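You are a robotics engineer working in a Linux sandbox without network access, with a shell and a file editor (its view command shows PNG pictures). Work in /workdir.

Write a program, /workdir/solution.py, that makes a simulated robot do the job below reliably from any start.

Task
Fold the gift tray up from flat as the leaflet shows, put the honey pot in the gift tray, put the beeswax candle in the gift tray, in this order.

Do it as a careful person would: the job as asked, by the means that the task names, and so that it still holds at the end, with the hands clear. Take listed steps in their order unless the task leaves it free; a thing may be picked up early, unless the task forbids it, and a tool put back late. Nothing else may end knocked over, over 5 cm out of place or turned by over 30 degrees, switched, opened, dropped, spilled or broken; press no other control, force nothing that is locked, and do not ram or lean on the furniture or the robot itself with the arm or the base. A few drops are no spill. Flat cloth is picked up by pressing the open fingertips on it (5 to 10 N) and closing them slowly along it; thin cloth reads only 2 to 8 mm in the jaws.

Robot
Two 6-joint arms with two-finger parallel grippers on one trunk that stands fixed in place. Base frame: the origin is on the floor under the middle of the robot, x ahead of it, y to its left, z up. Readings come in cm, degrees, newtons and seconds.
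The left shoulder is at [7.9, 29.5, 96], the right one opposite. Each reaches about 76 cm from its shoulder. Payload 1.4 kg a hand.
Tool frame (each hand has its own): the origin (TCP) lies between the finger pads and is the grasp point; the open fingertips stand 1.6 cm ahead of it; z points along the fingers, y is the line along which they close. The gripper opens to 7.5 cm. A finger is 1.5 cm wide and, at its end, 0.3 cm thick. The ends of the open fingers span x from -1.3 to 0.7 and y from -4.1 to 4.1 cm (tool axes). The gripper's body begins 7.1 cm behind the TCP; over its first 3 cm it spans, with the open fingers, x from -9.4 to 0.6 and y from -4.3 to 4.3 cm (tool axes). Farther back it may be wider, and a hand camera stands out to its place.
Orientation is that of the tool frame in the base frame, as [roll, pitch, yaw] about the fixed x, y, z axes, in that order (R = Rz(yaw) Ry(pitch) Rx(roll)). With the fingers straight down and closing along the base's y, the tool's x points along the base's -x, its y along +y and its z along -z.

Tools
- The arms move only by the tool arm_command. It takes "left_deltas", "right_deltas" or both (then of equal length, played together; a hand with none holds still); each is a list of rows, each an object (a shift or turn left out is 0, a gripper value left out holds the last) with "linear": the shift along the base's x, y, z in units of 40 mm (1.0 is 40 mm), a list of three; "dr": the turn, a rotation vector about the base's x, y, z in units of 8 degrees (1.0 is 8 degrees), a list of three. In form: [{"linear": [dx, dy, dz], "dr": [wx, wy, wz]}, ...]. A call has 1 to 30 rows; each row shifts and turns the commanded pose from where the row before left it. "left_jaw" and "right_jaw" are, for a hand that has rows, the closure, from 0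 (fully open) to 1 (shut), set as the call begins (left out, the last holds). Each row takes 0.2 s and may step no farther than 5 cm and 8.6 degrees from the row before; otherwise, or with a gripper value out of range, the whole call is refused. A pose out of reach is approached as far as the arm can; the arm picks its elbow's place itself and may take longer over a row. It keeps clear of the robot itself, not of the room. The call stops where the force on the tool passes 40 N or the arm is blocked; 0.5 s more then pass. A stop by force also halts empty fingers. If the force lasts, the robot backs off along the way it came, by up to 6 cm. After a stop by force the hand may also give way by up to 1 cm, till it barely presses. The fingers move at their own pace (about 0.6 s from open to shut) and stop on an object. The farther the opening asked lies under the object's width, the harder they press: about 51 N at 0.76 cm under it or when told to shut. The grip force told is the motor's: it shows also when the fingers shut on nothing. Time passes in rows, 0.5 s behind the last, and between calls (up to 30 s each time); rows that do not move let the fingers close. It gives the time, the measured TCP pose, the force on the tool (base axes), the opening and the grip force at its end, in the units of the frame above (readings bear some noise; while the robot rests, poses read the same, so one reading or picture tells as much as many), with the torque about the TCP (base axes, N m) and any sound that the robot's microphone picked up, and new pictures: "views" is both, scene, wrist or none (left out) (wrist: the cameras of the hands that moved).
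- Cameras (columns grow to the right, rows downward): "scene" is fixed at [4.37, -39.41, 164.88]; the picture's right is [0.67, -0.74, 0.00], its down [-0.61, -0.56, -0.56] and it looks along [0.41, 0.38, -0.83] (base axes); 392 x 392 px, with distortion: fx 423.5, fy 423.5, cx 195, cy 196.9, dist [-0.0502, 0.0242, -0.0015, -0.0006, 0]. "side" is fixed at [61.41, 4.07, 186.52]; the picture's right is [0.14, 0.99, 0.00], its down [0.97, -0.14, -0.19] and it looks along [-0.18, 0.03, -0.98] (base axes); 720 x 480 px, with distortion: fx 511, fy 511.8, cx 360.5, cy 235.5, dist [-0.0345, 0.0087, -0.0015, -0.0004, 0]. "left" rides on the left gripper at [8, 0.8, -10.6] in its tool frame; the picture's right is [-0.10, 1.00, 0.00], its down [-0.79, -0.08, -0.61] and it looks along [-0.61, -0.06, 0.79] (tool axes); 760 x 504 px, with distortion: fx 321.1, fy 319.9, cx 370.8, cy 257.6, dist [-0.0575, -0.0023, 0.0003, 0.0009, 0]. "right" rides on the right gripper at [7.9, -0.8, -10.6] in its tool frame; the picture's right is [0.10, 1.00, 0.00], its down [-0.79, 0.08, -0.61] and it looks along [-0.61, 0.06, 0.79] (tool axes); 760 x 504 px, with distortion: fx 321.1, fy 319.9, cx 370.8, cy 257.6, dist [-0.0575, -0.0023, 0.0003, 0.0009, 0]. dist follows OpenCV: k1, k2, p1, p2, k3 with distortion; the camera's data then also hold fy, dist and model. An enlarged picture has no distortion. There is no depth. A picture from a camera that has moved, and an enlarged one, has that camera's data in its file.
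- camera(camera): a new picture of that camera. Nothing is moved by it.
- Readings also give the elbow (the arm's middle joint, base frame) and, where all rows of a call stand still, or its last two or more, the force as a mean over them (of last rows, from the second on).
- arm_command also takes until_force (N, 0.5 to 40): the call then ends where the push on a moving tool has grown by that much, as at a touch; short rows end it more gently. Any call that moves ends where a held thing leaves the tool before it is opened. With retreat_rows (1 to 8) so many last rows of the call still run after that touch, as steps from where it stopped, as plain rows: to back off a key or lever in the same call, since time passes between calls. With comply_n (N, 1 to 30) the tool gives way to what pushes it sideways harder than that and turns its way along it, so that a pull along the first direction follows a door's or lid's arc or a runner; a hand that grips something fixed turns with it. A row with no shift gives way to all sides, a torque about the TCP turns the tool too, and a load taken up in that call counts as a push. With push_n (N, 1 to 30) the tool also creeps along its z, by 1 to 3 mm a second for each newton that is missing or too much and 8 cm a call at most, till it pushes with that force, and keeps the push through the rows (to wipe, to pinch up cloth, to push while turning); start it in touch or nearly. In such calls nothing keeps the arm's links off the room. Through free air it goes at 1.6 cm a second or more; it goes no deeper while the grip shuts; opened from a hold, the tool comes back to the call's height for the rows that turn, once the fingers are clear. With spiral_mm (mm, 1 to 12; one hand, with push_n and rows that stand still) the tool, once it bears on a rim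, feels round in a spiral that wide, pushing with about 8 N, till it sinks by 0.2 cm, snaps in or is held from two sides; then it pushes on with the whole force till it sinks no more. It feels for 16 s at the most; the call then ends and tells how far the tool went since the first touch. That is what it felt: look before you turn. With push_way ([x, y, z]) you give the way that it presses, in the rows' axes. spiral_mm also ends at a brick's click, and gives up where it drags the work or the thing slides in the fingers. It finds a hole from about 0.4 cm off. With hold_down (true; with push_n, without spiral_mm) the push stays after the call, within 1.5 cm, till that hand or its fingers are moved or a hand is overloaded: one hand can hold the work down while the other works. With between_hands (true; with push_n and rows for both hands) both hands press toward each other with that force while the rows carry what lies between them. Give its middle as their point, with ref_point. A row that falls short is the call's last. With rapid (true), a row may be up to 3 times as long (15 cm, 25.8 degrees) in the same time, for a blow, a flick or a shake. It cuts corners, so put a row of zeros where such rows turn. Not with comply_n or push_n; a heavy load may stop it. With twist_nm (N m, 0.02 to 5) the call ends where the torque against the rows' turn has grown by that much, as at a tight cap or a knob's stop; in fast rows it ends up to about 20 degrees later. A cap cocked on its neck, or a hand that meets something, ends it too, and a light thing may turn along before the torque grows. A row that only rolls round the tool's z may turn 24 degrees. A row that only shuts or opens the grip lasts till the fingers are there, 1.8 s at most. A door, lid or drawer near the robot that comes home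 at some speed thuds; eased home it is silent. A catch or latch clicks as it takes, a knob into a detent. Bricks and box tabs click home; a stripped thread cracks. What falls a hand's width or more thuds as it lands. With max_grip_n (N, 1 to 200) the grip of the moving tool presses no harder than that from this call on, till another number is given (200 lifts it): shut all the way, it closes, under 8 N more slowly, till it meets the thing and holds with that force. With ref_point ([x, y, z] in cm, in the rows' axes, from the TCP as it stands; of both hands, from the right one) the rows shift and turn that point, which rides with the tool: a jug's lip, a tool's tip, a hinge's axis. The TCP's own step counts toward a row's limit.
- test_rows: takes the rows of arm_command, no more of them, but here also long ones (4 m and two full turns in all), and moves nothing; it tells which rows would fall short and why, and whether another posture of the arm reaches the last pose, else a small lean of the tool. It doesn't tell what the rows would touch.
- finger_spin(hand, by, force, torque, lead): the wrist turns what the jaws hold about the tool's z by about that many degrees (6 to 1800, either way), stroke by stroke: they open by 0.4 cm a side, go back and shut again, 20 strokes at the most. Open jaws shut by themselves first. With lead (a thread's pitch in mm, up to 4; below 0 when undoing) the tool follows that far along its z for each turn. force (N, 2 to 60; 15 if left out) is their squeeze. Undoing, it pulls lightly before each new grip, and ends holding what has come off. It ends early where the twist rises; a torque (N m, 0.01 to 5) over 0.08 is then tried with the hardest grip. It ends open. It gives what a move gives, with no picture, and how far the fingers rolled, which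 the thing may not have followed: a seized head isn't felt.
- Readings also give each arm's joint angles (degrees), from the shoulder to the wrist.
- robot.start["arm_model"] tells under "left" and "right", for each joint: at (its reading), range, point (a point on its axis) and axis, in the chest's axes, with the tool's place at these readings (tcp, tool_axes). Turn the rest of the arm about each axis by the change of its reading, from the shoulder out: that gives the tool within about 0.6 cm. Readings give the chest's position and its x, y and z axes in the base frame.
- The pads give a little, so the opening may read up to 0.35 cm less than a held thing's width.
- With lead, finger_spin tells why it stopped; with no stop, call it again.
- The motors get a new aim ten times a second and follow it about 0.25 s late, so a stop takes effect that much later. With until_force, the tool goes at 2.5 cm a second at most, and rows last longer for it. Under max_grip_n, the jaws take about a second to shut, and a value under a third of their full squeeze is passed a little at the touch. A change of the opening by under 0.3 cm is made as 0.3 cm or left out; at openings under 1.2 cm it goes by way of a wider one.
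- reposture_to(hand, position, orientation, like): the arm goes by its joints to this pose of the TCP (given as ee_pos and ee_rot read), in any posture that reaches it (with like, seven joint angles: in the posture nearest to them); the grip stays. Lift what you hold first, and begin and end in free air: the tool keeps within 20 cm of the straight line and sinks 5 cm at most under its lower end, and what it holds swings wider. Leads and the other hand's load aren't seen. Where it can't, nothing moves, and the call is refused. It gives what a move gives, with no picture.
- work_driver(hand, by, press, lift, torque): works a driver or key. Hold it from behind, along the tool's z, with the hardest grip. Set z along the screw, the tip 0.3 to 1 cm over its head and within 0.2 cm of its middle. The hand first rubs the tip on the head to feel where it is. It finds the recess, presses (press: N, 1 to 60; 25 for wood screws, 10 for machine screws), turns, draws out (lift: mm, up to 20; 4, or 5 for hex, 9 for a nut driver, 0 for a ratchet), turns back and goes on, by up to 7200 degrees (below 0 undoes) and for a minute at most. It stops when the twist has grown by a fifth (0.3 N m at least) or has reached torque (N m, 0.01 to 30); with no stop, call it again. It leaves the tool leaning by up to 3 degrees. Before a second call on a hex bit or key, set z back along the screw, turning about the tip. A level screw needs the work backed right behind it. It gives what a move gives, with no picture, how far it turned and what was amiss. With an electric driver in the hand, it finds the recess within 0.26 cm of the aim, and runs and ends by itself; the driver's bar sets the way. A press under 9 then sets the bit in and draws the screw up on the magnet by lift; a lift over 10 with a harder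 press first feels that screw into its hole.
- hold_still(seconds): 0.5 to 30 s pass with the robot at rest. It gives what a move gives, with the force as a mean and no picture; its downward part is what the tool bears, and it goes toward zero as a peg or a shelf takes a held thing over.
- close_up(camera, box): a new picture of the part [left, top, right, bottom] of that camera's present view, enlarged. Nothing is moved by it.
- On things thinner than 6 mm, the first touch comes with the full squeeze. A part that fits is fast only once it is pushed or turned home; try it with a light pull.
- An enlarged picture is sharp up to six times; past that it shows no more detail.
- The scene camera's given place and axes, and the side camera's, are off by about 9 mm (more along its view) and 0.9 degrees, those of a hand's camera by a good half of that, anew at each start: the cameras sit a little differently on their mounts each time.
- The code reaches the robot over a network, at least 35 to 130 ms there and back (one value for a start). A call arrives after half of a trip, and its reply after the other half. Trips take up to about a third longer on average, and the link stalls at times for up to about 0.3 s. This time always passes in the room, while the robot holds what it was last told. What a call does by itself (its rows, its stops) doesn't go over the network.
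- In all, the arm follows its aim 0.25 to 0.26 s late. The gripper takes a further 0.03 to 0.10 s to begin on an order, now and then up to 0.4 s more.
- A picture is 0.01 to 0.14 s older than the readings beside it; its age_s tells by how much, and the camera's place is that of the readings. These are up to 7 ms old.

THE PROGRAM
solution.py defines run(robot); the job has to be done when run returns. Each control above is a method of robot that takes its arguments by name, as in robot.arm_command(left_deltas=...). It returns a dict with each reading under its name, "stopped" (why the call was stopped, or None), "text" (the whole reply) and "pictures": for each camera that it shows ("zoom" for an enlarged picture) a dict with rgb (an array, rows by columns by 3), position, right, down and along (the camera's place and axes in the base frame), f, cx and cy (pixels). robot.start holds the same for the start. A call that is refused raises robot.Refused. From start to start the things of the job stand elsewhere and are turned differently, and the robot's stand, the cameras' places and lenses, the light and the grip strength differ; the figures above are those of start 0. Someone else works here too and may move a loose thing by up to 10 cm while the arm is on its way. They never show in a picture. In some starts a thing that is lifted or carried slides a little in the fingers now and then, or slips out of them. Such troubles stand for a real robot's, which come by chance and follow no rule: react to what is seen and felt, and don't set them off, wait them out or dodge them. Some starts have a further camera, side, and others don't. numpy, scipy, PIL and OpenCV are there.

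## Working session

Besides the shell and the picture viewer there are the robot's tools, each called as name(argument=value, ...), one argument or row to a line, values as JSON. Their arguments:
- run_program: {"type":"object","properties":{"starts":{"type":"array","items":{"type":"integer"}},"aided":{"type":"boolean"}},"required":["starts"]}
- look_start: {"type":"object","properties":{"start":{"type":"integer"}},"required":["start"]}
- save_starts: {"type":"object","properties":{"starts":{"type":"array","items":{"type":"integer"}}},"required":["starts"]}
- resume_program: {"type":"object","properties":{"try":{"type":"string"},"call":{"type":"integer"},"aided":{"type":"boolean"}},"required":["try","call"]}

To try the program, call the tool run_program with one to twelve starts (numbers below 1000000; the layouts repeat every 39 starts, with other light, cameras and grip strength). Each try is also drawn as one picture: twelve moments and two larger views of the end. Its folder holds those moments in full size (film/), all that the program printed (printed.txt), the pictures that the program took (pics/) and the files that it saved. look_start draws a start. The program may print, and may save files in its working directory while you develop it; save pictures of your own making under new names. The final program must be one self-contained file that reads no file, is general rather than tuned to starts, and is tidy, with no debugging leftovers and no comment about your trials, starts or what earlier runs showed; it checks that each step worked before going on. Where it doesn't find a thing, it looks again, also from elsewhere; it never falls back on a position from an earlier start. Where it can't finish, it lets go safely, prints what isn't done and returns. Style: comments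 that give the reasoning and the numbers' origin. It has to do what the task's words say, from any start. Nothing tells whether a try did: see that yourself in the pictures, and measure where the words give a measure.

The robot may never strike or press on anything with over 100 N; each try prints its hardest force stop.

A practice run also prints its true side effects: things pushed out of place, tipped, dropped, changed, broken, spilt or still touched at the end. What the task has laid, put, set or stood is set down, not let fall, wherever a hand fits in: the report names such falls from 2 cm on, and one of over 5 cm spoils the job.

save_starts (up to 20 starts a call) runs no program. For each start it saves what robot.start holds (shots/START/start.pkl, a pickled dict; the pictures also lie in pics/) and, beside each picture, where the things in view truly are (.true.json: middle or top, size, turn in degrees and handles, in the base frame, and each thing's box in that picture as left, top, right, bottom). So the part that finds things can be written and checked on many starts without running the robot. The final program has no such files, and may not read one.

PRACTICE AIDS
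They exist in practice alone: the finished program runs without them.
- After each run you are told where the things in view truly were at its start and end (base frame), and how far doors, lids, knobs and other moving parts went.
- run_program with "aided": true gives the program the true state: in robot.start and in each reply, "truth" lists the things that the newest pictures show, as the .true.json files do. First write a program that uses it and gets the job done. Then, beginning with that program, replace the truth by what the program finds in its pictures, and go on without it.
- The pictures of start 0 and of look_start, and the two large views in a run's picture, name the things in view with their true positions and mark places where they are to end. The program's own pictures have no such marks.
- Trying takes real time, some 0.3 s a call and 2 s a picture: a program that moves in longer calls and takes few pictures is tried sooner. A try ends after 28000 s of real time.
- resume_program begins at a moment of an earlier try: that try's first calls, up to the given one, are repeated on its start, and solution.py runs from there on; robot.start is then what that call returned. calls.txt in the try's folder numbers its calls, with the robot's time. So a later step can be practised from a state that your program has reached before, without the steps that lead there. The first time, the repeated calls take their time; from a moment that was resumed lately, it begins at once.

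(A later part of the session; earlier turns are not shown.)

```bash
cd /workdir && wc -l src/* && cat src/a_base.py src/b_model.py src/c_arm.py
```

```text
   56 src/a_base.py
  177 src/b_model.py
  162 src/c_arm.py
  364 src/d_see.py
  285 src/e_move.py
  577 src/f_job.py
  158 src/g_fill.py
 1779 total
import collections
import contextlib
import copy
import itertools

import cv2
import numpy as np
from scipy import ndimage
from scipy.spatial.transform import Rotation

# Lengths are in cm, angles in degrees, forces in N. TABLE is the top's nominal height: the
# calibration shifts each arm's frame until the flat blank lies at it.
TABLE = 74.0
FORWARD, LEFT, UP = np.eye(3)
SIGNS = (1, -1)


class Failed(Exception):
    """A step could not be done; the text says why."""


class Slipped(Failed):
    """The robot ended a move because what it held has left the fingers."""


def sin(a):
    return np.sin(np.radians(a))


def cos(a):
    return np.cos(np.radians(a))


def angle_of(x, y):
    return np.degrees(np.arctan2(y, x))


def unit(azimuth):
    return np.array([cos(azimuth), sin(azimuth), 0.0])


def turn(vector):
    """Rotation matrix of a rotation vector in degrees."""
    return cv2.Rodrigues(np.radians(np.asarray(vector, float)))[0]


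def turn_vector(matrix):
    return Rotation.from_matrix(matrix).as_rotvec(degrees=True)


def wrap(angle, period=360.0):
    return (angle + period / 2) % period - period / 2


def length(vector):
    return np.linalg.norm(vector, axis=-1)


# ---------------------------------------------------------------- the tray's shape

# The blank as measured flat, in cm from the floor's middle: u runs along it, v across it.
CARD = 0.3
WALL_HINGE, WALL_EDGE = 5.65, 11.0
EAR_HINGE = 8.49
OUTER_HINGE, TOP_HINGE, INNER_HINGE, INNER_EDGE = 8.83, 14.14, 14.81, 20.0
END_HEIGHT = TOP_HINGE - OUTER_HINGE + CARD


def make_panels():
    """name -> (parent, hinge point, hinge axis, outline, cut edges as runs of corners)."""
    floor = [(8.8, 5.65), (-8.8, 5.65), (-8.8, -5.65), (8.8, -5.65)]
    panels = {"floor": (None, None, None, floor, [])}
    for s in SIGNS:
        wall = [(8.58, s * WALL_HINGE), (8.58, s * WALL_EDGE), (-8.58, s * WALL_EDGE), (-8.58, s * WALL_HINGE)]
        panels["wall", s] = ("floor", (0, s * WALL_HINGE), (s, 0), wall, [wall[1:3]])
        for e in SIGNS:
            ear = [(e * u, s * v) for u, v in ((8.58, 10.78), (11.3, 10.6), (13.8, 9.25), (13.8, 6.35),
                                               (13.45, 6.0), (8.58, 6.0))]
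            panels["ear", e, s] = (("wall", s), (e * EAR_HINGE, 0), (0, -e), ear, [ear])
    for e in SIGNS:
        parent = "floor"
        for name, u0, u1, v0, v1 in (("outer", OUTER_HINGE, TOP_HINGE, 5.8, 5.8),
                                     ("top", TOP_HINGE, INNER_HINGE, 5.4, 5.4),
                                     ("inner", INNER_HINGE, INNER_EDGE, 5.35, 5.13)):
            box = [(e * u0, v0), (e * u1, v1), (e * u1, -v1), (e * u0, -v0)]
            cuts = [] if name == "top" else [box[:2], box[2:]]
            if name == "inner":
                cuts += [[(e * u, v0), (e * u, v1)] for u, v0, v1 in (
                    (u1, -1.8, 1.8), (u1, 4.2, 5.1), (u1, -4.2, -5.1), (20.33, 2.2, 3.8), (20.33, -2.2, -3.8))]
            panels[name, e] = (parent, (e * u0, 0), (0, -e), box, cuts)
            parent = (name, e)
    return panels


PANELS = make_panels()
HINGES = [name for name in PANELS if name != "floor"]
RIMS = {name: np.concatenate([np.linspace([*a, 0], [*b, 0], int(length(np.subtract(a, b))) + 1, endpoint=False)
                              for a, b in zip(outline, outline[1:] + outline[:1])])
        for name, (_, _, _, outline, _) in PANELS.items()}


def make_edge_points(spacing=0.45):
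    """Points along every cut edge and floor slot: panel number, place, direction out of the card."""
    number, place, outward = [], [], []

    def add(k, a, b, inside):
        a, b = np.array(a), np.array(b)
        length = np.linalg.norm(b - a)
        normal = np.array([b[1] - a[1], a[0] - b[0]]) / length
        normal *= np.sign(normal @ (a - inside))
        count = int(length / spacing)
        for t in (np.arange(count) + 0.5) / max(count, 1):
            number.append(k)
            place.append([*(a + t * (b - a)), 0.0])
            outward.append([*normal, 0.0])

    for k, (_, _, _, outline, cuts) in enumerate(PANELS.values()):
        for run in cuts:
            for a, b in zip(run, run[1:]):
                add(k, a, b, np.mean(outline, 0))
    for e in SIGNS:
        for s in SIGNS:
            add(0, (e * 8.0, s * 1.9), (e * 8.0, s * 4.1), np.zeros(2))
            add(0, (e * 8.0, s * 1.8), (e * 8.46, s * 1.8), np.zeros(2))
            add(0, (e * 8.0, s * 4.17), (e * 8.46, s * 4.17), np.array([0, s * 9.0]))
    return np.array(number), np.array(place), np.array(outward)


EDGE_PANEL, EDGE_PLACE, EDGE_OUT = make_edge_points()


class Tray:
    """The tray's state as one vector: middle (3), lean (2), direction of u (1), then each crease's angle."""

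    def __init__(self, state):
        self.state = state

    @property
    def middle(self):
        return self.state[:3].copy()

    @property
    def yaw(self):
        return self.state[5]

    @property
    def axes(self):
        return turn([*self.state[3:5], 0]) @ turn(self.yaw * UP)

    def __getitem__(self, hinge):
        return self.state[6 + HINGES.index(hinge)]

    def __setitem__(self, hinge, angle):
        self.state[6 + HINGES.index(hinge)] = angle

    def copy(self):
        return Tray(self.state.copy())

    def at(self, u, v, z=0.0):
        """A point of the base frame; z counts from the floor's underside."""
        return self.state[:3] + self.axes @ [u, v, z]

    def local(self, point):
        return (point - self.state[:3]) @ self.axes

    def move(self, vector=np.zeros(3), about=np.zeros(3), shift=np.zeros(3)):
        """Turns the whole tray about a point, then shifts it."""
        axes = turn(vector) @ self.axes
        self.state[:3] = about + turn(vector) @ (self.state[:3] - about) + shift
        lean = np.cross(UP, axes[:, 2]) / np.sinc(np.arccos(min(axes[2, 2], 1.0)) / np.pi)
        self.state[3:5] = np.degrees(lean[:2])
        self.state[5] = angle_of(*(turn(-np.degrees(lean)) @ axes)[:2, 0])
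        return self

    def lay(self):
        self.state[2:5] = TABLE, 0.0, 0.0
        return self

    def folded(self, angles):
        """A copy with these creases at these angles."""
        tray = self.copy()
        for hinge, angle in angles.items():
            tray[hinge] = angle
        return tray

    def frame(self, panel):
        return [part[1 + HINGES.index(panel)] for part in self.frames()]

    def place(self, panel, hold):
        """The hand's pose for a grip on a panel."""
        rotation, shift = self.frame(panel)
        return Pose(rotation @ hold.point + shift, rotation @ hold.axes)

    def face(self, panel, u, v):
        """A point of a panel's outer face (the blank's underside), and the direction out of that face."""
        rotation, shift = self.frame(panel)
        return rotation @ [u, v, -CARD / 2] + shift, -rotation[:, 2]

    def follow(self, before, poses):
        """Poses that were planned for the tray in an earlier place, carried along to this one."""
        spin = wrap(self.yaw - before.yaw) * UP
        return [pose.turned(spin, before.middle).moved(self.middle - before.middle) for pose in poses]

    def hold_of(self, panel, pose):
        """The grip that a hand in this pose has on a panel."""
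        rotation, shift = self.frame(panel)
        axes = rotation.T @ pose.axes
        return on_panel(*((pose.point - shift) @ rotation)[:2], angle_of(*axes[:2, 2]), np.sign(axes[2, 1]))

    def frames(self):
        """Each panel's rotation and shift, from the flat blank's middle plane into the base frame."""
        frames = {"floor": (self.axes, self.at(0, 0, CARD / 2))}
        for name, angle in zip(HINGES, self.state[6:]):
            parent, point, axis = PANELS[name][:3]
            point, fold = np.array([*point, 0.0]), turn(np.array([*axis, 0.0]) * angle)
            rotation, shift = frames[parent]
            frames[name] = (rotation @ fold, shift + rotation @ (point - fold @ point))
        return np.array([r for r, _ in frames.values()]), np.array([t for _, t in frames.values()])

    def outlines(self):
        """The corners of every panel in the base frame."""
        return [np.c_[panel[3], np.zeros(len(panel[3]))] @ rotation.T + shift
                for rotation, shift, panel in zip(*self.frames(), PANELS.values())]

    def rim(self, without=None):
        """Points along the panels' outlines."""
        return np.concatenate([RIMS[name] @ rotation.T + shift
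                               for name, rotation, shift in zip(PANELS, *self.frames()) if name != without])

    def stages(self, middle, spin):
        """Five states on the way to a place and through a turn about the vertical."""
        shift = np.array([*middle[:2], TABLE]) - self.middle
        return [self.copy().move(part * spin * UP, self.middle, part * shift) for part in np.linspace(0, 1, 5)]


# ---------------------------------------------------------------- the arms

DOWN = np.diag([-1.0, 1.0, -1.0])
TIP = np.array([0.0, 0.0, 1.7])
# Link lengths and ranges are those of the robot's arm_model, whose third joint never moves.
SHOULDER, WRIST = np.array([6.0, 30.0, 96.0]), np.array([4.4, 0.0, 16.63])
UPPER_ARM, FOREARM, FOREARM_BEND, HAND_LINK = 26.4, 25.224, 13.76, 7.4
RANGES = np.array([[-148, 173], [-88, 118], [FOREARM_BEND, 175], [-88, 88], [2, 178], [-118, 118]])
# Each joint is a spring (N m per degree) behind dry friction, which leaves it this many degrees short.
STIFFNESS = np.radians([80, 80, 80, 10, 10, 10])
LAG = np.array([0.3, 1.1, 0.85, 0.8, 0.75, 0.65])


class Pose:
    """The point between the fingertips, the tool's axes, and the force to press with there."""

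    def __init__(self, point, axes, force=np.zeros(3)):
        self.point, self.axes, self.force = np.array(point, float), axes, np.array(force, float)

    def moved(self, shift):
        return Pose(self.point + shift, self.axes)

    def turned(self, vector, about):
        rotation = turn(vector)
        return Pose(about + rotation @ (self.point - about), rotation @ self.axes)

    def back(self, distance):
        return self.moved(-distance * self.axes[:, 2])

    def pressing(self, force):
        return Pose(self.point, self.axes, force)

    def towards(self, other, part):
        return Pose(self.point + part * (other.point - self.point),
                    turn(part * turn_vector(other.axes @ self.axes.T)) @ self.axes,
                    self.force + part * (other.force - self.force))


def pointing(camera, tilt=0.0, way=0.0):
    """Tool axes with the camera at one azimuth and the fingers tilted from straight down toward another."""
    return turn(tilt * unit(way - 90)) @ turn((camera - 180) * UP) @ DOWN


def touching(point, axes, gap=0.0, normal=UP):
    """The pose in which the fingertips (1.5 by 0.3 cm each) touch a face at a point with their nearest corner."""
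    return Pose(point + axes[:, :2] @ (np.clip(normal @ axes[:, :2] / 0.1, -1, 1) * [0.75, gap / 2 + 0.3]), axes)


def on_panel(u, v, heading, flip):
    """A grip on a panel, in the flat blank's axes: where the fingertips are and which way they point."""
    return Pose([u, v, 0], np.c_[flip * unit(heading + 90), flip * UP, unit(heading)])


def forward(side, joints):
    """TCP and tool axes for six joint angles."""
    swing, pitch = turn(-side * joints[0] * UP), sum(joints[1:4]) - 180
    links = np.array([joints[1], joints[1] + joints[2] - FOREARM_BEND, pitch + 180])
    reach = np.array([UPPER_ARM, FOREARM, HAND_LINK])
    axes = swing @ turn(pitch * LEFT) @ turn(side * (joints[4] - 90) * FORWARD) @ turn(side * joints[5] * UP) @ DOWN
    wrist = SHOULDER * [1, side, 1] + swing @ [2 + reach @ sin(links), 0, reach @ cos(links)]
    return wrist + axes @ WRIST, axes


def inverse(side, tcp, axes):
    """Joint angles for tool poses (any number at once), and how many cm the arm is short of full stretch."""
    wrist = tcp - axes @ WRIST - SHOULDER * [1, side, 1]
    swing = angle_of(wrist[..., 0], wrist[..., 1])
    rows = np.moveaxis(axes @ DOWN, (-2, -1), (0, 1))
    outward, across = cos(swing) * rows[0] + sin(swing) * rows[1], cos(swing) * rows[1] - sin(swing) * rows[0]
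    pitch = angle_of(rows[2, 2], outward[2])
    r = length(wrist[..., :2]) - 2 + HAND_LINK * sin(pitch)
    z = wrist[..., 2] + HAND_LINK * cos(pitch)
    span = np.hypot(r, z)
    elbow = np.degrees(np.arccos(np.clip((span ** 2 - UPPER_ARM ** 2 - FOREARM ** 2) / (2 * UPPER_ARM * FOREARM), -1, 1)))
    lift = angle_of(z, r) - angle_of(UPPER_ARM + FOREARM * cos(elbow), FOREARM * sin(elbow))
    elbow = elbow + FOREARM_BEND
    joints = np.stack([-side * swing, lift, elbow, pitch + 180 - lift - elbow,
                       90 - side * np.degrees(np.arcsin(np.clip(across[2], -1, 1))),
                       side * angle_of(across[1], across[0])], -1)
    return joints, UPPER_ARM + FOREARM - span


class Arm:
    """One arm: its calibration, what it was last told, and the commands that bring it to a pose."""

    def __init__(self, name, side, reply):
        self.name, self.side = name, side
        # Camera shift (3) and turn (3) on the hand, joint offsets (6), shift of the whole arm (3).
        self.error = np.zeros(15)
        self.read(reply)
        self.adopt(self.measured)
        picture = reply["pictures"][name]
        tcp, axes = forward(side, self.measured)
        self.mount = (picture["position"] - tcp) @ axes, np.array([picture[k] for k in ("right", "down", "along")]) @ axes

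    def read(self, reply):
        axes = Rotation.from_euler("xyz", reply[self.name + "_ee_rot"], degrees=True).as_matrix()
        self.measured = inverse(self.side, np.array(reply[self.name + "_ee_pos"], float), axes)[0]
        self.gap = reply[self.name + "_finger_gap"]

    def adopt(self, joints):
        """Takes these joint angles as what the robot now holds as its command."""
        self.planned, self.sent = joints.copy(), forward(self.side, joints)
        self.way, self.force = np.zeros(6), np.zeros(3)

    def true_pose(self, joints, error=None):
        error = self.error if error is None else error
        tcp, axes = forward(self.side, joints + error[6:12])
        return Pose(tcp + error[12:] + axes @ TIP, axes)

    @property
    def pose(self):
        return self.true_pose(self.measured)

    @property
    def aim(self):
        return self.true_pose(self.planned).pressing(self.force)

    def solve(self, points, axes):
        """The joint readings for fingertip poses, and how many degrees they keep from their limits."""
        joints, slack = inverse(self.side, points - axes @ TIP - self.error[12:], axes)
        joints = joints - self.error[6:12]
        # Near full stretch the elbow's angle says little, so each cm of reach left counts as 5 degrees.
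        return joints, np.minimum(np.minimum(joints - RANGES[:, 0], RANGES[:, 1] - joints).min(-1), 5 * slack)

    def joints_in(self, view):
        """The joint readings at which a picture of this hand's camera was taken."""
        axes = view.axes.T @ self.mount[1]
        return inverse(self.side, view.position - axes @ self.mount[0], axes)[0]

    def place_camera(self, view, hand, error):
        view.position = hand.point + hand.axes @ (self.mount[0] + error[:3] - TIP)
        view.axes = self.mount[1] @ (hand.axes @ turn(error[3:6])).T

    def levers(self, joints):
        """How far the fingertips go for each joint's turn, in m per radian."""
        here = self.true_pose(joints).point
        return np.array([self.true_pose(joints + step).point - here for step in 0.01 * np.eye(6)]) / np.radians(1)

    def digs_in(self, pose, way):
        """By how many N a finger on the table presses harder for each N that holds it back along a way."""
        levers = self.levers(self.solve(pose.point, pose.axes)[0])
        give = levers.T @ (levers / STIFFNESS[:, None])
        return give[2] @ way / give[2, 2]

    def command(self, pose):
        """The TCP pose to ask for: ahead by each joint's lag, and by the spring travel that gives the force."""
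        joints, spare = self.solve(pose.point, pose.axes)
        if spare < 0:
            raise Failed(f"the {self.name} hand cannot reach")
        self.way = np.clip(self.way + (joints - self.planned) / 0.1, -1, 1)
        self.planned, self.force = joints, pose.force
        springs = self.levers(joints) @ pose.force / STIFFNESS if pose.force.any() else 0
        return forward(self.side, joints + LAG * self.way + springs)


def row(start, end, part=1.0):
    """One row of arm_command: that part of the way between two TCP poses, in its units of 4 cm and 8 degrees."""
    return {"linear": (part * (end[0] - start[0]) / 4).tolist(),
            "dr": (part * turn_vector(end[1] @ start[1].T) / 8).tolist()}
```

```bash
cd /workdir && cat src/d_see.py
```

```text
# ---------------------------------------------------------------- seeing

class View:
    """One picture with its camera; the camera's pose may be corrected by a fit."""

    def __init__(self, picture):
        self.rgb = np.asarray(picture["rgb"])
        self.position = np.array(picture["position"], float)
        self.axes = np.array([picture["right"], picture["down"], picture["along"]], float)
        self.focal = np.array([picture["f"], picture.get("fy", picture["f"])], float)
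        self.centre = np.array([picture["cx"], picture["cy"]], float)
        self.dist = picture.get("dist", [0.0] * 5)
        red, green, blue = cv2.split(cv2.GaussianBlur(self.rgb.astype(np.float32), (0, 0), 0.7))
        # Green against blue is 0.6 to 0.9 on the yellow card, lit or shaded, and under 0.35 on wood.
        self.yellow = (green - blue) / (green + blue + 16)
        dark = (np.maximum(red, green) < 62) & (self.yellow < 0.42)
        # Broad dark areas are the robot's hands; the card's dark cut edges are too thin to count.
        self.hidden = cv2.dilate(cv2.morphologyEx(dark.astype(np.uint8), cv2.MORPH_OPEN, np.ones((9, 9))),
                                 np.ones((7, 7))).astype(np.float32)
        # +1 where the picture is yellow, -1 where it is not, 0 where a hand is in the way.
        self.vote = np.clip((self.yellow - 0.4) / 0.1, -1, 1) * (1 - self.hidden)

    def project(self, points):
        local = (np.asarray(points, float) - self.position) @ self.axes.T
        depth = np.maximum(local[..., 2], 1e-3)
        x, y = local[..., 0] / depth, local[..., 1] / depth
        k1, k2, p1, p2, k3 = self.dist
        r = np.minimum(x * x + y * y, 3.0)
        gain = 1 + k1 * r + k2 * r * r + k3 * r ** 3
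        bent = np.stack([x * gain + 2 * p1 * x * y + p2 * (r + 2 * x * x),
                         y * gain + p1 * (r + 2 * y * y) + 2 * p2 * x * y], -1)
        return np.clip(bent * self.focal + self.centre, -1e4, 1e4)

    def ground(self, pixel, height):
        """Where the ray through a pixel meets a level plane."""
        lens = np.array([[self.focal[0], 0, self.centre[0]], [0, self.focal[1], self.centre[1]], [0, 0, 1]])
        ray = np.r_[cv2.undistortPoints(np.array([[pixel]], float), lens, np.array(self.dist))[0, 0], 1] @ self.axes
        return self.position + ray * (height - self.position[2]) / min(ray[2], -1e-3)

    def sample(self, image, pixels, outside=0.0):
        pixels = pixels.astype(np.float32)
        return cv2.remap(image, pixels[..., 0], pixels[..., 1], cv2.INTER_LINEAR,
                         borderMode=cv2.BORDER_CONSTANT, borderValue=outside)


def edge_points(tray, sides=0):
    """Points along the cut edges (sides of 1 or -1 put them on a face), their way out of the card, its normal."""
    rotations, shifts = (part[EDGE_PANEL] for part in tray.frames())
    points = np.einsum("nij,nj->ni", rotations, EDGE_PLACE + np.multiply.outer(sides, UP) * CARD / 2) + shifts
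    return points, np.einsum("nij,nj->ni", rotations, EDGE_OUT), rotations[:, :, 2]


def covered(tray, eye, points, own=None):
    """Whether a panel (other than each point's own) lies between the eye and the points."""
    hit = np.zeros(len(points), bool)
    for k, (rotation, shift, panel) in enumerate(zip(*tray.frames(), PANELS.values())):
        a, b = (eye - shift) @ rotation, (points - shift) @ rotation
        t = a[2] / np.where(abs(a[2] - b[:, 2]) < 1e-9, 1e-9, a[2] - b[:, 2])
        cross = a[:2] + t[:, None] * (b[:, :2] - a[:2])
        outline = np.array(panel[3])
        edge = np.roll(outline, -1, 0) - outline
        offset = cross[:, None] - outline
        area = edge[:, 0] * offset[..., 1] - edge[:, 1] * offset[..., 0]
        inside = (area >= 0).all(1) | (area <= 0).all(1)
        hit |= inside & (t > 0) & (t < 1) & (True if own is None else own != k)
    return hit


def backed(tray, eye, points, own=None):
    """Whether the eye sees card in the direction of the points, however far behind them."""
    return covered(tray, eye, eye + 3 * (points - eye), own)


def match_edges(view, tray, reach):
    """Looks across each visible model edge, up to reach pixels, for where the yellow ends.

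    Returns which points were looked at, which were found, where, the direction looked along, and on which face.
    """
    eye = view.position
    middles, outward, facing = edge_points(tray)
    to_eye = (eye - middles) / length(eye - middles)[:, None]
    cut_shows = (outward * to_eye).sum(1) > 0.3
    sides = np.sign((facing * to_eye).sum(1))
    pixels = view.project(middles)
    along = view.project(middles + 0.05 * np.cross(facing, outward)) - pixels
    normal = along[:, ::-1] * [1, -1] / (length(along)[:, None] + 1e-9)
    wide, thick = ((normal * (view.project(middles + 0.05 * way) - pixels)).sum(1) / 0.05 for way in (outward, facing))
    # A face seen nearly edge-on (under 2.5 px per cm) shows too little yellow, but its brown cut
    # face ends the yellow of the card behind it. So does that of any edge with card behind.
    thin = abs(wide) < 2.5
    near, far = (backed(tray, eye, middles + 0.6 * way * sides[:, None] * facing, EDGE_PANEL) for way in SIGNS)
    sides = np.where(thin & ~near, -sides, sides)
    normal *= np.where(thin, -sides * np.sign(thick), np.sign(wide))[:, None]
    points = edge_points(tray, sides)[0]
    pixels = view.project(points)
    usable = np.where(thin, cut_shows & (near | far) & (abs(thick) > 5),
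                      cut_shows | (EDGE_PANEL == 0) | ~backed(tray, eye, points + 0.3 * outward, EDGE_PANEL))
    usable &= ~covered(tray, eye, points - 0.15 * outward, EDGE_PANEL)
    usable &= view.sample(view.hidden, pixels[None], 1.0)[0] < 0.5
    steps = np.arange(-reach - 3, reach + 4)
    line = pixels[:, None] + steps[None, :, None] * normal[:, None]
    profile = view.sample(view.yellow, line)
    inner = (profile[:, :-6] + profile[:, 1:-5] + profile[:, 2:-4]) / 3
    drop = inner - (profile[:, 4:-2] + profile[:, 5:-1]) / 2
    drop[(inner < 0.45) | (view.sample(view.hidden, line, 1.0)[:, 3:-3] > 0.5)] = 0
    weight = np.minimum(drop, 0.35) * np.exp(-0.5 * (steps[3:-3] / reach) ** 2) + 0.1 * drop
    peak = (drop >= np.roll(drop, 1, 1)) & (drop >= np.roll(drop, -1, 1))
    peak[:, [0, -1]] = False
    best = np.argmax(weight * peak, 1)
    rows = np.arange(len(best))
    found = usable & peak[rows, best] & (drop[rows, best] > 0.17)
    before, here, after = (drop[rows, np.clip(best + k, 0, 2 * reach)] for k in (-1, 0, 1))
    fine = np.clip(0.5 * (before - after) / np.minimum(before - 2 * here + after, -1e-6), -0.5, 0.5)
    return usable, found, pixels + (best - reach + fine)[:, None] * normal, normal, sides


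def search(views, tray, span, step, yaw_span, yaw_step):
    """The tray shifted and turned on a grid to where its outline best parts yellow from the rest."""
    probes = []
    for view in views:
        points, outward, _ = (part[EDGE_PANEL > 0][::3] for part in edge_points(tray))
        outside = points + max(0.6, step / 2) * outward
        outside = outside[~backed(tray, view.position, outside)]
        inside = points - max(0.6, step / 2) * outward
        probes.append((np.r_[inside, outside] - tray.middle, np.r_[np.ones(len(inside)), -np.ones(len(outside))]))
    steps = step * np.arange(-round(span / step), round(span / step) + 1)
    shifts = np.array([[x, y, 0] for x in steps for y in steps])
    yaws = yaw_step * np.arange(-round(yaw_span / yaw_step), round(yaw_span / yaw_step) + 1)
    score = np.array([sum(view.sample(view.vote, view.project((tray.middle + shifts)[:, None]
                                                               + points @ turn(yaw * UP).T)) @ signs
                          for view, (points, signs) in zip(views, probes)) for yaw in yaws])
    # Among equal scores the nearest place wins.
    score = score - 0.3 * length(shifts) / step - 0.3 * abs(yaws)[:, None] / yaw_step
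    yaw, shift = np.unravel_index(score.argmax(), score.shape)
    return tray.copy().move(yaws[yaw] * UP, tray.middle, shifts[shift])


def find_fingertips(views, guesses):
    """The two open fingertips: the top of what stays dark in all of one hand's pictures, near each guess."""
    bright = cv2.GaussianBlur(np.max([view.rgb.max(2) for view in views], 0).astype(np.float32), (0, 0), 0.6)
    tips = []
    for left, top in guesses.astype(int) - 45:
        patch = cv2.resize(bright[top:top + 130, left:left + 90], None, fx=3, fy=3)
        dark = cv2.morphologyEx((patch < np.percentile(patch, [8, 70]).mean()).astype(np.uint8),
                                cv2.MORPH_OPEN, np.ones((7, 7)))
        labels = ndimage.label(dark)[0]
        rows, columns = np.nonzero(labels == np.bincount(labels[-1], minlength=2)[1:].argmax() + 1)
        if len(rows) == 0 or rows.min() == 0:
            return None
        tips.append([left + (columns[rows < rows.min() + 6].mean() - 1) / 3, top + (rows.min() - 1) / 3])
    return np.array(tips)


def find_table_edge(views, tray):
    """x of the table's front edge: the longest straight step from dark to pale wood on this side of the tray."""
    xs, ys = np.arange(5, tray.middle[0] - 2, 0.1), np.arange(-30, 30, 0.5)
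    best = (0.0, None)
    for slope in np.arange(-0.06, 0.061, 0.01):
        grid = np.stack(np.broadcast_arrays(xs[:, None] + slope * ys, ys, TABLE), -1)
        support = np.zeros(len(xs) - 6)
        for view in views:
            pixels = view.project(grid)
            blue = view.sample(view.rgb[..., 2].astype(np.float32), pixels, np.nan)
            yellow = view.sample(view.yellow, pixels) > 0.55
            wood = np.percentile(view.rgb[..., 2], 80)
            step = np.clip((blue[6:] - blue[:-6]) / wood, 0, 0.6) * (blue[6:] > 0.5 * wood)
            support += np.nansum(step * ~yellow[:-6], 1)
        support = ndimage.gaussian_filter1d(support, 2.0)
        best = max(best, (support.max(), xs[3 + support.argmax()]), key=lambda pair: pair[0])
    # A full step of 0.6 along 12 cm is the least that counts.
    return best[1] if best[0] > 0.6 * 24 else None


# Radius against height of the two things, as measured in pictures. Where the pot turns its pale
# label to the camera, only the part above the label is coloured, so that is a second outline.
SHAPES = {"honey pot": np.array([[[2.55, 0.1], [2.6, 4.9], [2.55, 6.5]], [[2.6, 4.0], [2.6, 4.9], [2.55, 6.5]]]),
          "beeswax candle": np.array([[[2.2, 0.1], [2.3, 1.0], [2.15, 2.0], [1.8, 3.0], [1.25, 4.0], [0.5, 4.7]]])}


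def against_table(view, tray):
    """What sets a thing off from the table, namely its deep colour, and where the tray does not spoil that."""
    red, _, blue = cv2.split(view.rgb.astype(np.float32))
    usable = 1 - view.hidden
    for corners in tray.outlines():
        if ((corners - view.position) @ view.axes[2]).min() > 1:
            hull = cv2.convexHull(view.project(corners).astype(np.int32))
            cv2.polylines(cv2.fillConvexPoly(usable, hull, 0), [hull], True, 0, 9)
    return np.clip(((red - blue) / (red + blue + 16) - 0.3) / 0.3, 0, 1), usable


def against_tray(view, tray):
    """In the tray a thing stands out only by being lighter than the shaded card, as seen through the opening."""
    opening = view.project([tray.at(7.5 * e, 5 * s, END_HEIGHT) for e, s in ((1, 1), (1, -1), (-1, -1), (-1, 1))])
    usable = cv2.fillConvexPoly(np.zeros_like(view.hidden), opening.astype(np.int32), 1) * (1 - view.hidden)
    return np.log(cv2.GaussianBlur(view.rgb[..., 0].astype(np.float32), (0, 0), 0.7) + 16), usable


def outline_score(view, shapes, feet, offset, image, usable):
    """For each foot point, how much higher an image is just inside the thing's outline than outside."""
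    ray = feet + 3 * UP - view.position
    level = np.cross(ray, UP)
    rising = np.cross(level, ray)
    around = np.arange(0, 360, 12)[:, None, None]
    normal = cos(around) * level / length(level)[:, None] + sin(around) * rising / length(rising)[:, None]
    flat = length(normal[..., :2])[..., None] + 1e-6
    scores = []
    for shape in shapes:
        radius, height = shape[(flat * shape[:, 0] + normal[..., 2:] * shape[:, 1]).argmax(-1)].transpose(2, 0, 1)
        rim = feet + radius[..., None] * normal * [1, 1, 0] / flat + height[..., None] * UP
        inside, outside = view.project(rim - offset * normal), view.project(rim + offset * normal)
        seen = view.sample(usable, inside) * view.sample(usable, outside)
        scores.append((seen * (view.sample(image, inside) - view.sample(image, outside))).mean(0))
    return np.mean(scores, 0)


def orangeness(view, foot):
    """How far the reddest part of what stands there leans to red: honey is above 0.2, wax and card below."""
    points = foot + np.mgrid[-1.5:1.6:0.5, -1.5:1.6:0.5, 0.5:4.6:0.5].reshape(3, -1).T
    red, green, blue = view.sample(view.rgb.astype(np.float32), view.project(points)[None])[0].T
    deep = (red - blue) / (red + blue + 16) > 0.5
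    return np.percentile(((red - green) / (red + green + 1))[deep], 85) if deep.sum() > 60 else np.nan


def find_thing(name, views, tray, low, high, alone=False):
    """The foot of a thing that stands between two corners on the table, or None.

    Unless it is known to be alone there, its colour has to tell it from the other thing.
    """
    shape = SHAPES[name]
    feet = np.mgrid[low[0]:high[0], low[1]:high[1], TABLE:TABLE + 1].reshape(3, -1).T
    images = {view: against_table(view, tray) for view in views}
    scores = np.array([outline_score(view, shape, feet, 0.8, *images[view]) for view in views])
    # The leaflet's yellow drawings stand off the table, so no two views agree on a place for them.
    total = scores.sum(0)
    for _ in range(6):
        best = total.argmax()
        if scores[:, best].max() > 0.35:
            clear = [view for view, score in zip(views, scores[:, best]) if score > 0.6 * scores[:, best].max()]
            # From straight above the pot shows only its lid, so one picture of the honey is enough.
            hues = [hue for hue in (orangeness(view, feet[best]) for view in clear) if not np.isnan(hue)]
            if alone or hues and (max(hues) > 0.2) == (name == "honey pot"):
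                near = feet[best] + np.mgrid[-1.5:1.55:0.1, -1.5:1.55:0.1, 0:1].reshape(3, -1).T
                return near[sum(outline_score(view, shape, near, 0.25, *images[view]) for view in clear).argmax()]
        total[length(feet - feet[best]) < 6] = -1
    return None


def find_in_tray(name, views, tray, near):
    """The foot of a thing that stands in the tray within 3 cm of a point, or None."""
    feet = np.array([tray.at(u, v, CARD) for u, v in np.mgrid[-5.5:5.6:0.3, -2.7:2.8:0.3].reshape(2, -1).T])
    scores = sum(outline_score(view, SHAPES[name], feet, 0.35, *against_tray(view, tray)) for view in views)
    scores = scores * (length((feet - near)[:, :2]) < 3) / len(views)
    # The empty tray's own shading scores up to 0.1, a thing 0.15 and more.
    return feet[scores.argmax()] if scores.max() > 0.125 else None


class Tracker:
    """A Kalman filter over both arms' calibration and the tray, fed with the card's edges in hand pictures.

    The hands truly lie some degrees and millimetres from their readings. Constant joint offsets,
    a shift of the arm and the camera's seat explain that to about 1 mm and 0.4 degrees.
    """

    ARM_SPREAD = np.r_[[0.5] * 3, [0.4] * 3, [1.0, 1.0, 1.0, 1.5, 1.5, 2.0], [0.7] * 3]
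    # The corner of each open finger that its camera sees as the tip, in tool axes from the TCP.
    FINGERTIPS = np.array([[0.72, -3.92, 1.55], [0.72, 3.92, 1.55]])

    def __init__(self, arms):
        self.arms = arms
        self.tray = Tray(np.r_[42.0, 0.0, TABLE, np.zeros(3 + len(HINGES))])
        self.spread = np.diag(np.r_[self.ARM_SPREAD, self.ARM_SPREAD, np.full(len(self.tray.state), 0.2)] ** 2)
        self.doubt(10, 30)

    def reset(self, index, spread):
        self.spread[index, :] = self.spread[:, index] = 0
        self.spread[index, index] = spread ** 2

    def doubt(self, shift, yaw, lean=0.0, folds=None):
        """Says how far off the tray's state may be now that it was handled; without lean it lies on the table."""
        for k, spread in enumerate([shift, shift, shift if lean else 0.03, lean + 0.15, lean + 0.15, yaw]):
            self.reset(30 + k, spread)
        for hinge, spread in (folds or {}).items():
            self.reset(36 + HINGES.index(hinge), spread)

    def part(self, arm):
        return slice(0, 15) if arm is self.arms[0] else slice(15, 30)

    @property
    def state(self):
        return np.r_[self.arms[0].error, self.arms[1].error, self.tray.state]

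    def store(self, state, spread):
        for arm in self.arms:
            arm.error = state[self.part(arm)].copy()
        self.tray.state[:] = state[30:48]
        self.spread = spread[:48, :48].copy()

    def seat_camera(self, arm, views):
        """Finds how the camera sits on its hand from where it sees the open fingertips."""
        view, state = views[0], self.state

        def tips(x):
            arm.place_camera(view, Pose(TIP, np.eye(3)), x[self.part(arm)])
            return view.project(self.FINGERTIPS).ravel()

        joints, guess = arm.joints_in(view), tips(state)
        slope = np.array([tips(state + step) - guess for step in 0.01 * np.eye(48)]).T / 0.01
        arm.place_camera(view, arm.true_pose(joints, np.zeros(15)), np.zeros(15))
        seen = find_fingertips(views, guess.reshape(2, 2))
        if seen is None:
            return False
        miss = seen.ravel() - guess
        weight = np.linalg.inv(slope @ self.spread @ slope.T + 1.5 ** 2 * np.eye(4))
        if miss @ weight @ miss > 25:
            return False
        gain = self.spread @ slope.T @ weight
        self.store(state + gain @ miss, self.spread - gain @ slope @ self.spread)
        return True

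    def fit(self, arm, view, joints, span=1.5, yaw_span=6.0, loaded=False):
        """Corrects the state from one picture and the camera's pose in it. Returns how well it fits; 0 if not."""
        # The last six numbers are this one picture's unexplained hand pose, which grows under load.
        wobble = np.repeat([0.4, 1.2] if loaded else [0.12, 0.4], 3)
        prior = np.r_[self.state, np.zeros(6)]
        spread = np.diag(np.r_[np.zeros(48), wobble ** 2])
        spread[:48, :48] = self.spread
        precision = np.linalg.inv(spread)

        def model(x):
            hand = arm.true_pose(joints, x[self.part(arm)])
            arm.place_camera(view, hand.turned(x[51:], hand.point).moved(x[48:51]), x[self.part(arm)])
            return Tray(x[30:48])

        def misses(x):
            points = edge_points(model(x), sides)[0][found]
            return np.einsum("ni,ni->n", view.project(points) - pixels[found], normals[found])

        state = prior.copy()
        tray = model(state)
        if span > 3:
            tray = search([view], tray, span, 1.5, yaw_span, 5.0)
        state[30:48] = search([view], tray, min(span, 2.0), 0.5, min(yaw_span, 6.0), 2.0).state
        free = np.r_[np.arange(48)[self.part(arm)], 30:54]
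        for reach in (16, 16, 10, 6, 4):
            usable, found, pixels, normals, sides = match_edges(view, model(state), reach)
            if found.sum() < 25:
                break
            miss, slope = misses(state), np.zeros((found.sum(), len(state)))
            slope[:, free] = np.array([misses(state + step) - miss for step in 0.01 * np.eye(54)[free]]).T / 0.01
            start, left = state, miss
            for _ in range(4):
                weighted = slope.T / (reach / 3) ** 2 / (1 + (4 * left / reach) ** 2)
                spread = np.linalg.inv(precision + weighted @ slope)
                state = prior + spread @ weighted @ (slope @ (start - prior) - miss)
                left = miss + slope @ (state - start)
        usable, found, *_ = match_edges(view, model(state), 3)
        self.quality = usable.sum(), found.sum(), (state - prior) @ precision @ (state - prior)
        if found.sum() < max(25, 0.55 * usable.sum()) or self.quality[2] > 70:
            model(prior)
            return 0
        self.store(state, spread)
        return found.sum() - usable.sum() / 2
```

```bash
cd /workdir && cat src/e_move.py
```

```text
# ---------------------------------------------------------------- moving

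OPEN = 7.5
# Balls round the hand (x, y, z from the TCP, radius): body, finger rail, wrist, camera and its stalk.
HAND = np.array([[-4.4, 0, -11.6, 4.8], [-4.4, 3.2, -9.2, 2.6], [-4.4, -3.2, -9.2, 2.6], [-4.4, 0, -17.5, 4.3],
                 [-7.6, 0, -8.9, 2.0], [8.4, 0, -11.8, 2.0], [3.5, 0, -13.0, 1.5]])
FINGER = np.array([[-0.2, 0.3, 0.5, 1.0], [-1.5, 0.5, -2.4, 1.7], [-3.0, 0.7, -5.4, 2.3]])
# The robot's guard keeps the hand off its own beam, which acts like a box up to this x and z.
BEAM = np.array([16.0, 86.0])
# Hands pass over the table at this height, above the pot and the upright end flaps (11.5 cm).
CRUISE = TABLE + 14


def balls(poses, gap):
    """Centres (pose, ball, 3) and radii of the balls round the hand; the fingers' come last."""
    fingers = FINGER + [0, gap / 2, 0, 0]
    local = np.r_[HAND, fingers, fingers * [1, -1, 1, 1]]
    points, axes = np.array([p.point for p in poses]), np.array([p.axes for p in poses])
    return points[:, None] + (local[:, :3] - TIP) @ axes.transpose(0, 2, 1), local[:, 3]


def finger_room(pose, gap, points):
    """The least distance of points from the fingers: wedges that widen by 30 degrees along -x and 13 along y."""
    x, y, z = ((points - pose.point) @ pose.axes).T
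    out = abs(y) - gap / 2
    return np.max([x - 0.7, (-0.75 - x) * cos(30) + z * sin(30), out - 0.3 + z * sin(13), -out, z, -z - 9], 0).min()


def apart(poses, gap, others, other_gap):
    """The least distance between two hands that go through these poses together."""
    (a, radii), (b, other_radii) = balls(poses, gap), balls(others, other_gap)
    return (length(a[:, :, None] - b[:, None]) - radii[:, None] - other_radii).min()


class Mover:
    """The robot's calls, with the arms' friction, calibration and surroundings taken into account."""

    def __init__(self, robot):
        self.robot = robot
        self.arms = [Arm("left", 1, robot.start), Arm("right", -1, robot.start)]
        self.tracker = Tracker(self.arms)
        self.tray = self.tracker.tray
        self.edge = None
        # The things' feet in the base frame, and in the tray's axes for those that stand in it.
        self.things, self.placed = {}, {}
        self.heard = ""
        # After a step has gone wrong, its postures' scores are shaken by up to this factor, so that another is tried.
        self.variety, self.dice = 1.0, np.random.default_rng(0)

    def arm(self, side):
        return self.arms[0 if side > 0 else 1]

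    def other(self, arm):
        return self.arm(-arm.side)

    def call(self, control, **arguments):
        try:
            reply = getattr(self.robot, control)(**arguments)
        except self.robot.Refused as refusal:
            raise Failed(f"a move was refused ({refusal})")
        for arm in self.arms:
            if f"{arm.name}_ee_pos" in reply:
                arm.read(reply)
        self.heard += str(reply.get("heard", ""))
        return reply

    def wait(self, seconds):
        self.call("hold_still", seconds=seconds)

    def synchronise(self, arm):
        """Makes the robot's command for this hand a known one; the hand must be in free air."""
        tcp, axes = forward(arm.side, arm.measured)
        joints = arm.measured.copy()
        self.call("reposture_to", hand=arm.name, position=tcp.tolist(),
                  orientation=Rotation.from_matrix(axes).as_euler("xyz", degrees=True).tolist())
        arm.adopt(joints)

    def move(self, paths, pace=1.0, gaps=None, rest=0, **options):
        """Takes hands through equally long lists of poses in step, at pace cm a row, and sets their openings."""
        gaps = gaps or {}
        starts = {arm: arm.aim for arm in paths}
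        steps = []
        for ends in zip(*paths.values()):
            legs = list(zip(starts.values(), ends))
            count = int(np.ceil(max(max(length(b.point - a.point) / pace, (length(b.force) - length(a.force)) / 0.9,
                                        length(turn_vector(b.axes @ a.axes.T)) / min(7.5, 7 * pace), 0.1)
                                    for a, b in legs)))
            steps += [[a.towards(b, (k + 1) / count) for a, b in legs] for k in range(count)]
            starts = dict(zip(paths, ends))
        for k, arm in enumerate(paths):
            if steps and self.spare(arm, [step[k] for step in steps]) < 0:
                raise Failed(f"the {arm.name} hand cannot reach")
        rows = {arm: [] for arm in [*paths, *gaps]}
        for step in steps:
            commands = {arm: arm.command(pose) for arm, pose in zip(paths, step)}
            # A row may be 5 cm and 8.6 degrees long at most.
            count = int(max(max(length(end[0] - arm.sent[0]) / 4.8, length(turn_vector(end[1] @ arm.sent[1].T)) / 8.4)
                            for arm, end in commands.items())) + 1
            for arm in rows:
                rows[arm] += [row(arm.sent, commands[arm], 1 / count) if arm in paths else {}] * count
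                arm.sent = commands.get(arm, arm.sent)
        total = max(len(next(iter(rows.values()))) + rest, 1)
        size = int(np.ceil(total / np.ceil(total / 30)))
        for first in range(0, total, size):
            arguments = {f"{arm.name}_deltas": (rows[arm] + [{}] * total)[first:min(first + size, total)] for arm in rows}
            arguments.update({f"{arm.name}_jaw": 1 - gap / OPEN for arm, gap in gaps.items()})
            reply = self.call("arm_command", **arguments, **options)
            # Fingers that only open are sometimes told as out of reach, when the hand merely sags by 3 degrees.
            trouble = reply["stopped"] or next((key for key in reply if "out of reach" in key and paths), None)
            if trouble:
                # A stop makes the measured poses the command, for both arms.
                for arm in self.arms if reply["stopped"] else paths:
                    arm.adopt(arm.measured)
                raise (Slipped if "left the tool" in trouble else Failed)(f"a move ended early ({trouble})")

    def go(self, arm, *poses, gap=None, **options):
        self.move({arm: list(poses)}, gaps=None if gap is None else {arm: gap}, **options)

    def grip(self, arm, gap, force=200):
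        """Opens or shuts the fingers, and gives them the time for it; a force of 200 means no limit."""
        self.move({}, gaps={arm: gap}, rest=4, max_grip_n=force)

    def press(self, touches, force):
        """Sets fingertips down and presses; at 11 cm/s the first touch alone would pass the 40 N stop."""
        self.move({arm: [touch.moved(0.8 * UP)] for arm, touch in touches.items()}, pace=1.5, rest=1)
        if any(length(arm.pose.point - arm.aim.point) > 1.5 for arm in touches):
            raise Failed("a finger came down on something")
        self.move({arm: [touch.pressing(-force * UP)] for arm, touch in touches.items()}, pace=0.2, rest=1)

    def nudge(self, arm, pose, **options):
        """A move with card loose between the fingers, which the robot may take for a held thing that gets lost."""
        other, aim = self.other(arm), self.other(arm).aim
        try:
            self.go(arm, pose, **options)
        except Slipped:
            self.go(other, aim)
            self.go(arm, pose, **options)

    def insist(self, arm, poses, limit=7.0, **options):
        """Goes from pose to pose against the card, pressing with whatever it takes to keep up, up to a limit."""
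        for pose in poses:
            # In its softest direction an arm gives 1 cm to 1.3 N.
            force = arm.force + 1.3 * (arm.aim.point - arm.pose.point)
            self.nudge(arm, pose.pressing(force * limit / max(length(force), limit)), rest=1, **options)

    def above(self, arm, pose, height):
        """The pose raised to a height, and eased toward a comfortable one as far as the joints need it."""
        raised = pose.moved(max(height - pose.point[2], 0) * UP)
        outward = (pose.point - SHOULDER * [1, arm.side, 1])[:2]
        away = angle_of(*outward)
        camera = away + 180 + np.clip(wrap(angle_of(*pose.axes[:2, 0]) - away - 180), -100, 100)
        easy = Pose(raised.point - max(length(outward) - 50, 0) * unit(away), pointing(camera, 20, away))
        eased = [raised.towards(easy, part) for part in np.linspace(0, 1, 9)]
        return max(eased, key=lambda candidate: min(self.spare(arm, [candidate]), 4))

    def route(self, arm, goal, height=CRUISE):
        """Poses that lead up to a height, across by the joints, and down to a goal."""
        ends = [self.above(arm, pose, height) for pose in (arm.aim, goal)]
        first, last = (arm.solve(pose.point, pose.axes)[0] for pose in ends)
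        across = []
        for part in np.linspace(0, 1, int(abs(last - first).max() / 20) + 2)[1:-1]:
            pose = arm.true_pose(first + part * (last - first))
            pose.point[2] = ends[0].point[2] * (1 - part) + ends[1].point[2] * part
            across.append(self.above(arm, pose, height))
        return [ends[0]] + across + [ends[1], goal]

    def routes(self, goals, height=CRUISE):
        routes = {arm: self.route(arm, goal, height) for arm, goal in goals.items()}
        count = max(map(len, routes.values()))
        return {arm: r[:-2] + r[-2:-1] * (count - len(r) + 1) + r[-1:] for arm, r in routes.items()}

    def travel(self, goals, height=CRUISE, gaps=None):
        """Brings free hands to their goals at the same time."""
        self.move(self.routes(goals, height), pace=3.5, gaps=gaps, rest=1)

    def spare(self, arm, poses):
        return arm.solve(np.array([p.point for p in poses]), np.array([p.axes for p in poses]))[1].min()

    def room(self, arm, poses, gap=0.0, tray=None, ignore=None):
        """The least clearance (cm) of a hand in these poses; 4 degrees to a joint's limit count as 1 cm."""
        centres, radii = balls(poses, gap)
        body, body_radii = centres[:, :len(HAND)], radii[:len(HAND)]
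        rooms = [self.spare(arm, poses) / 4, (body[..., 2] - body_radii).min() - TABLE + 1,
                 (length(np.maximum(body[..., ::2] - BEAM, 0)) - body_radii).min() + 1]
        for name, foot in self.things.items():
            if name != ignore:
                beyond = np.stack([length((centres - foot)[..., :2]) - 2.6, (centres - foot)[..., 2] - 6.5], -1)
                rooms.append((length(np.maximum(beyond, 0)) - radii).min())
        if self.edge is not None:
            # The leaflet's stand is at the back of the table; the hands keep to the front 40 cm.
            rooms.append(self.edge + 42 - (centres[..., 0] + radii).max())
        if tray:
            rim = tray.rim(ignore)
            rooms.append((length(body[:, :, None] - rim[::3]) - body_radii[:, None]).min() + 1)
            rooms.append(0.5 + 2 * min(finger_room(pose, gap, rim) for pose in poses))
        self.rooms = rooms
        return min(rooms)

    def berth(self, *trays):
        """How far the tray in these states stays from the pot and the candle."""
        rim = np.concatenate([tray.rim() for tray in trays])
        return min(length((rim - foot)[:, :2]).min() - 2.6 for foot in self.things.values())

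    def ease(self, arm, poses, *arguments, **options):
        """A posture's score: its room, up to 3 cm, less a little for a twisted wrist."""
        twist = abs(arm.solve(poses[0].point, poses[0].axes)[0][5])
        return min(self.room(arm, poses, *arguments, **options), 3) * (1 - twist / 800)

    def objection(self, paths):
        """What the robot's own guards have against taking hands through these poses in step, if anything."""
        rows = {}
        for arm, poses in paths.items():
            if self.spare(arm, poses) < 0.5:
                return f"{arm.name} hand cannot reach"
            ends = [arm.sent, *map(copy.copy(arm).command, poses)]
            rows[f"{arm.name}_deltas"] = [row(a, b) for a, b in zip(ends, ends[1:])]
        text = self.call("test_rows", **rows)["text"]
        return text if "short" in text else ""

    def choose(self, options, what):
        """The best of (score, {arm: poses}, ...) that the robot allows, together with the way there."""
        options = sorted((option for option in options if option[0] > 0),
                         key=lambda option: -option[0] * self.dice.uniform(1, self.variety))
        barred, asked = set(), 0
        for _, paths, *more in options:
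            marks = {arm: np.array([[p.point, *p.axes] for p in poses]).tobytes() for arm, poses in paths.items()}
            if asked < 80 and barred.isdisjoint(marks.values()):
                asked += 1
                routes = self.routes({arm: poses[0] for arm, poses in paths.items()})
                objection = self.objection({arm: routes[arm][:-1] + poses for arm, poses in paths.items()})
                if not objection:
                    return paths, *more
                # Unless the hands are in each other's way, a posture that fails will fail with any partner.
                barred.update(marks[arm] for arm in paths if f"{arm.name} hand" in objection and "other arm" not in objection)
        raise Failed(f"no posture was found to {what}")

    def picture(self, arm):
        view = View(self.robot.camera(camera=arm.name)["pictures"][arm.name])
        joints = arm.joints_in(view)
        arm.place_camera(view, arm.true_pose(joints), arm.error)
        return view, joints

    def notice(self, views, reach=13):
        """Looks for the things round where they last stood. Returns the names of those seen."""
        seen = []
        for name, foot in self.things.items():
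            # From lower than 37 degrees a picture says little about the distance.
            steep = [view for view in views if (view.position - foot)[2] > 0.6 * length(view.position - foot)]
            if name in self.placed:
                self.things[name] = self.tray.at(*self.placed[name])
            elif steep:
                alone = sum(length(other - foot) < 2 * reach for other in self.things.values()) == 1
                low, high = np.clip([foot[:2] - reach, foot[:2] + reach], [self.edge, -99], [self.edge + 42, 99])
                found = find_thing(name, steep, self.tray, low, high, alone)
                if found is None and (found := find_in_tray(name, steep, self.tray, foot)) is not None:
                    self.placed[name] = self.tray.local(found)
                if found is not None:
                    self.things[name] = found
                    seen.append(name)
        return seen

    def look(self, *arms, span=1.5, loaded=False, guesses=()):
        """Fits the tray in new pictures of these hands, searching wider if it is not where it was expected.

        Guesses are states that it may now be in; the first one is what was intended.
        """
        tracker, pictures = self.tracker, [(arm, *self.picture(arm)) for arm in arms]
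        for reach, yaw_reach in (span, 4 * span), (12, 30):
            before, results = (tracker.state, tracker.spread), []
            for number, guess in enumerate(guesses or [self.tray]):
                tracker.store(*before)
                self.tray.state[:] = guess.state
                scores = [tracker.fit(*picture, reach, yaw_reach, loaded) for picture in pictures]
                if any(scores):
                    scores = [score or tracker.fit(*picture, 0.5, 2, loaded) for score, picture in zip(scores, pictures)]
                    # Card in front of card shows few edges, so what was intended has a head start of 10 points.
                    results.append((sum(scores) + 10 * (number == 0), tracker.state, tracker.spread))
            if results:
                tracker.store(*max(results, key=lambda result: result[0])[1:])
                return [view for _, view, _ in pictures]
            tracker.store(*before)
            tracker.doubt(6, 20, 6.0 * (abs(self.tray.state[3:5]).max() > 2), {h: 8.0 for h in HINGES if self.tray[h] > 5})
        raise Failed("the tray was not seen")
```

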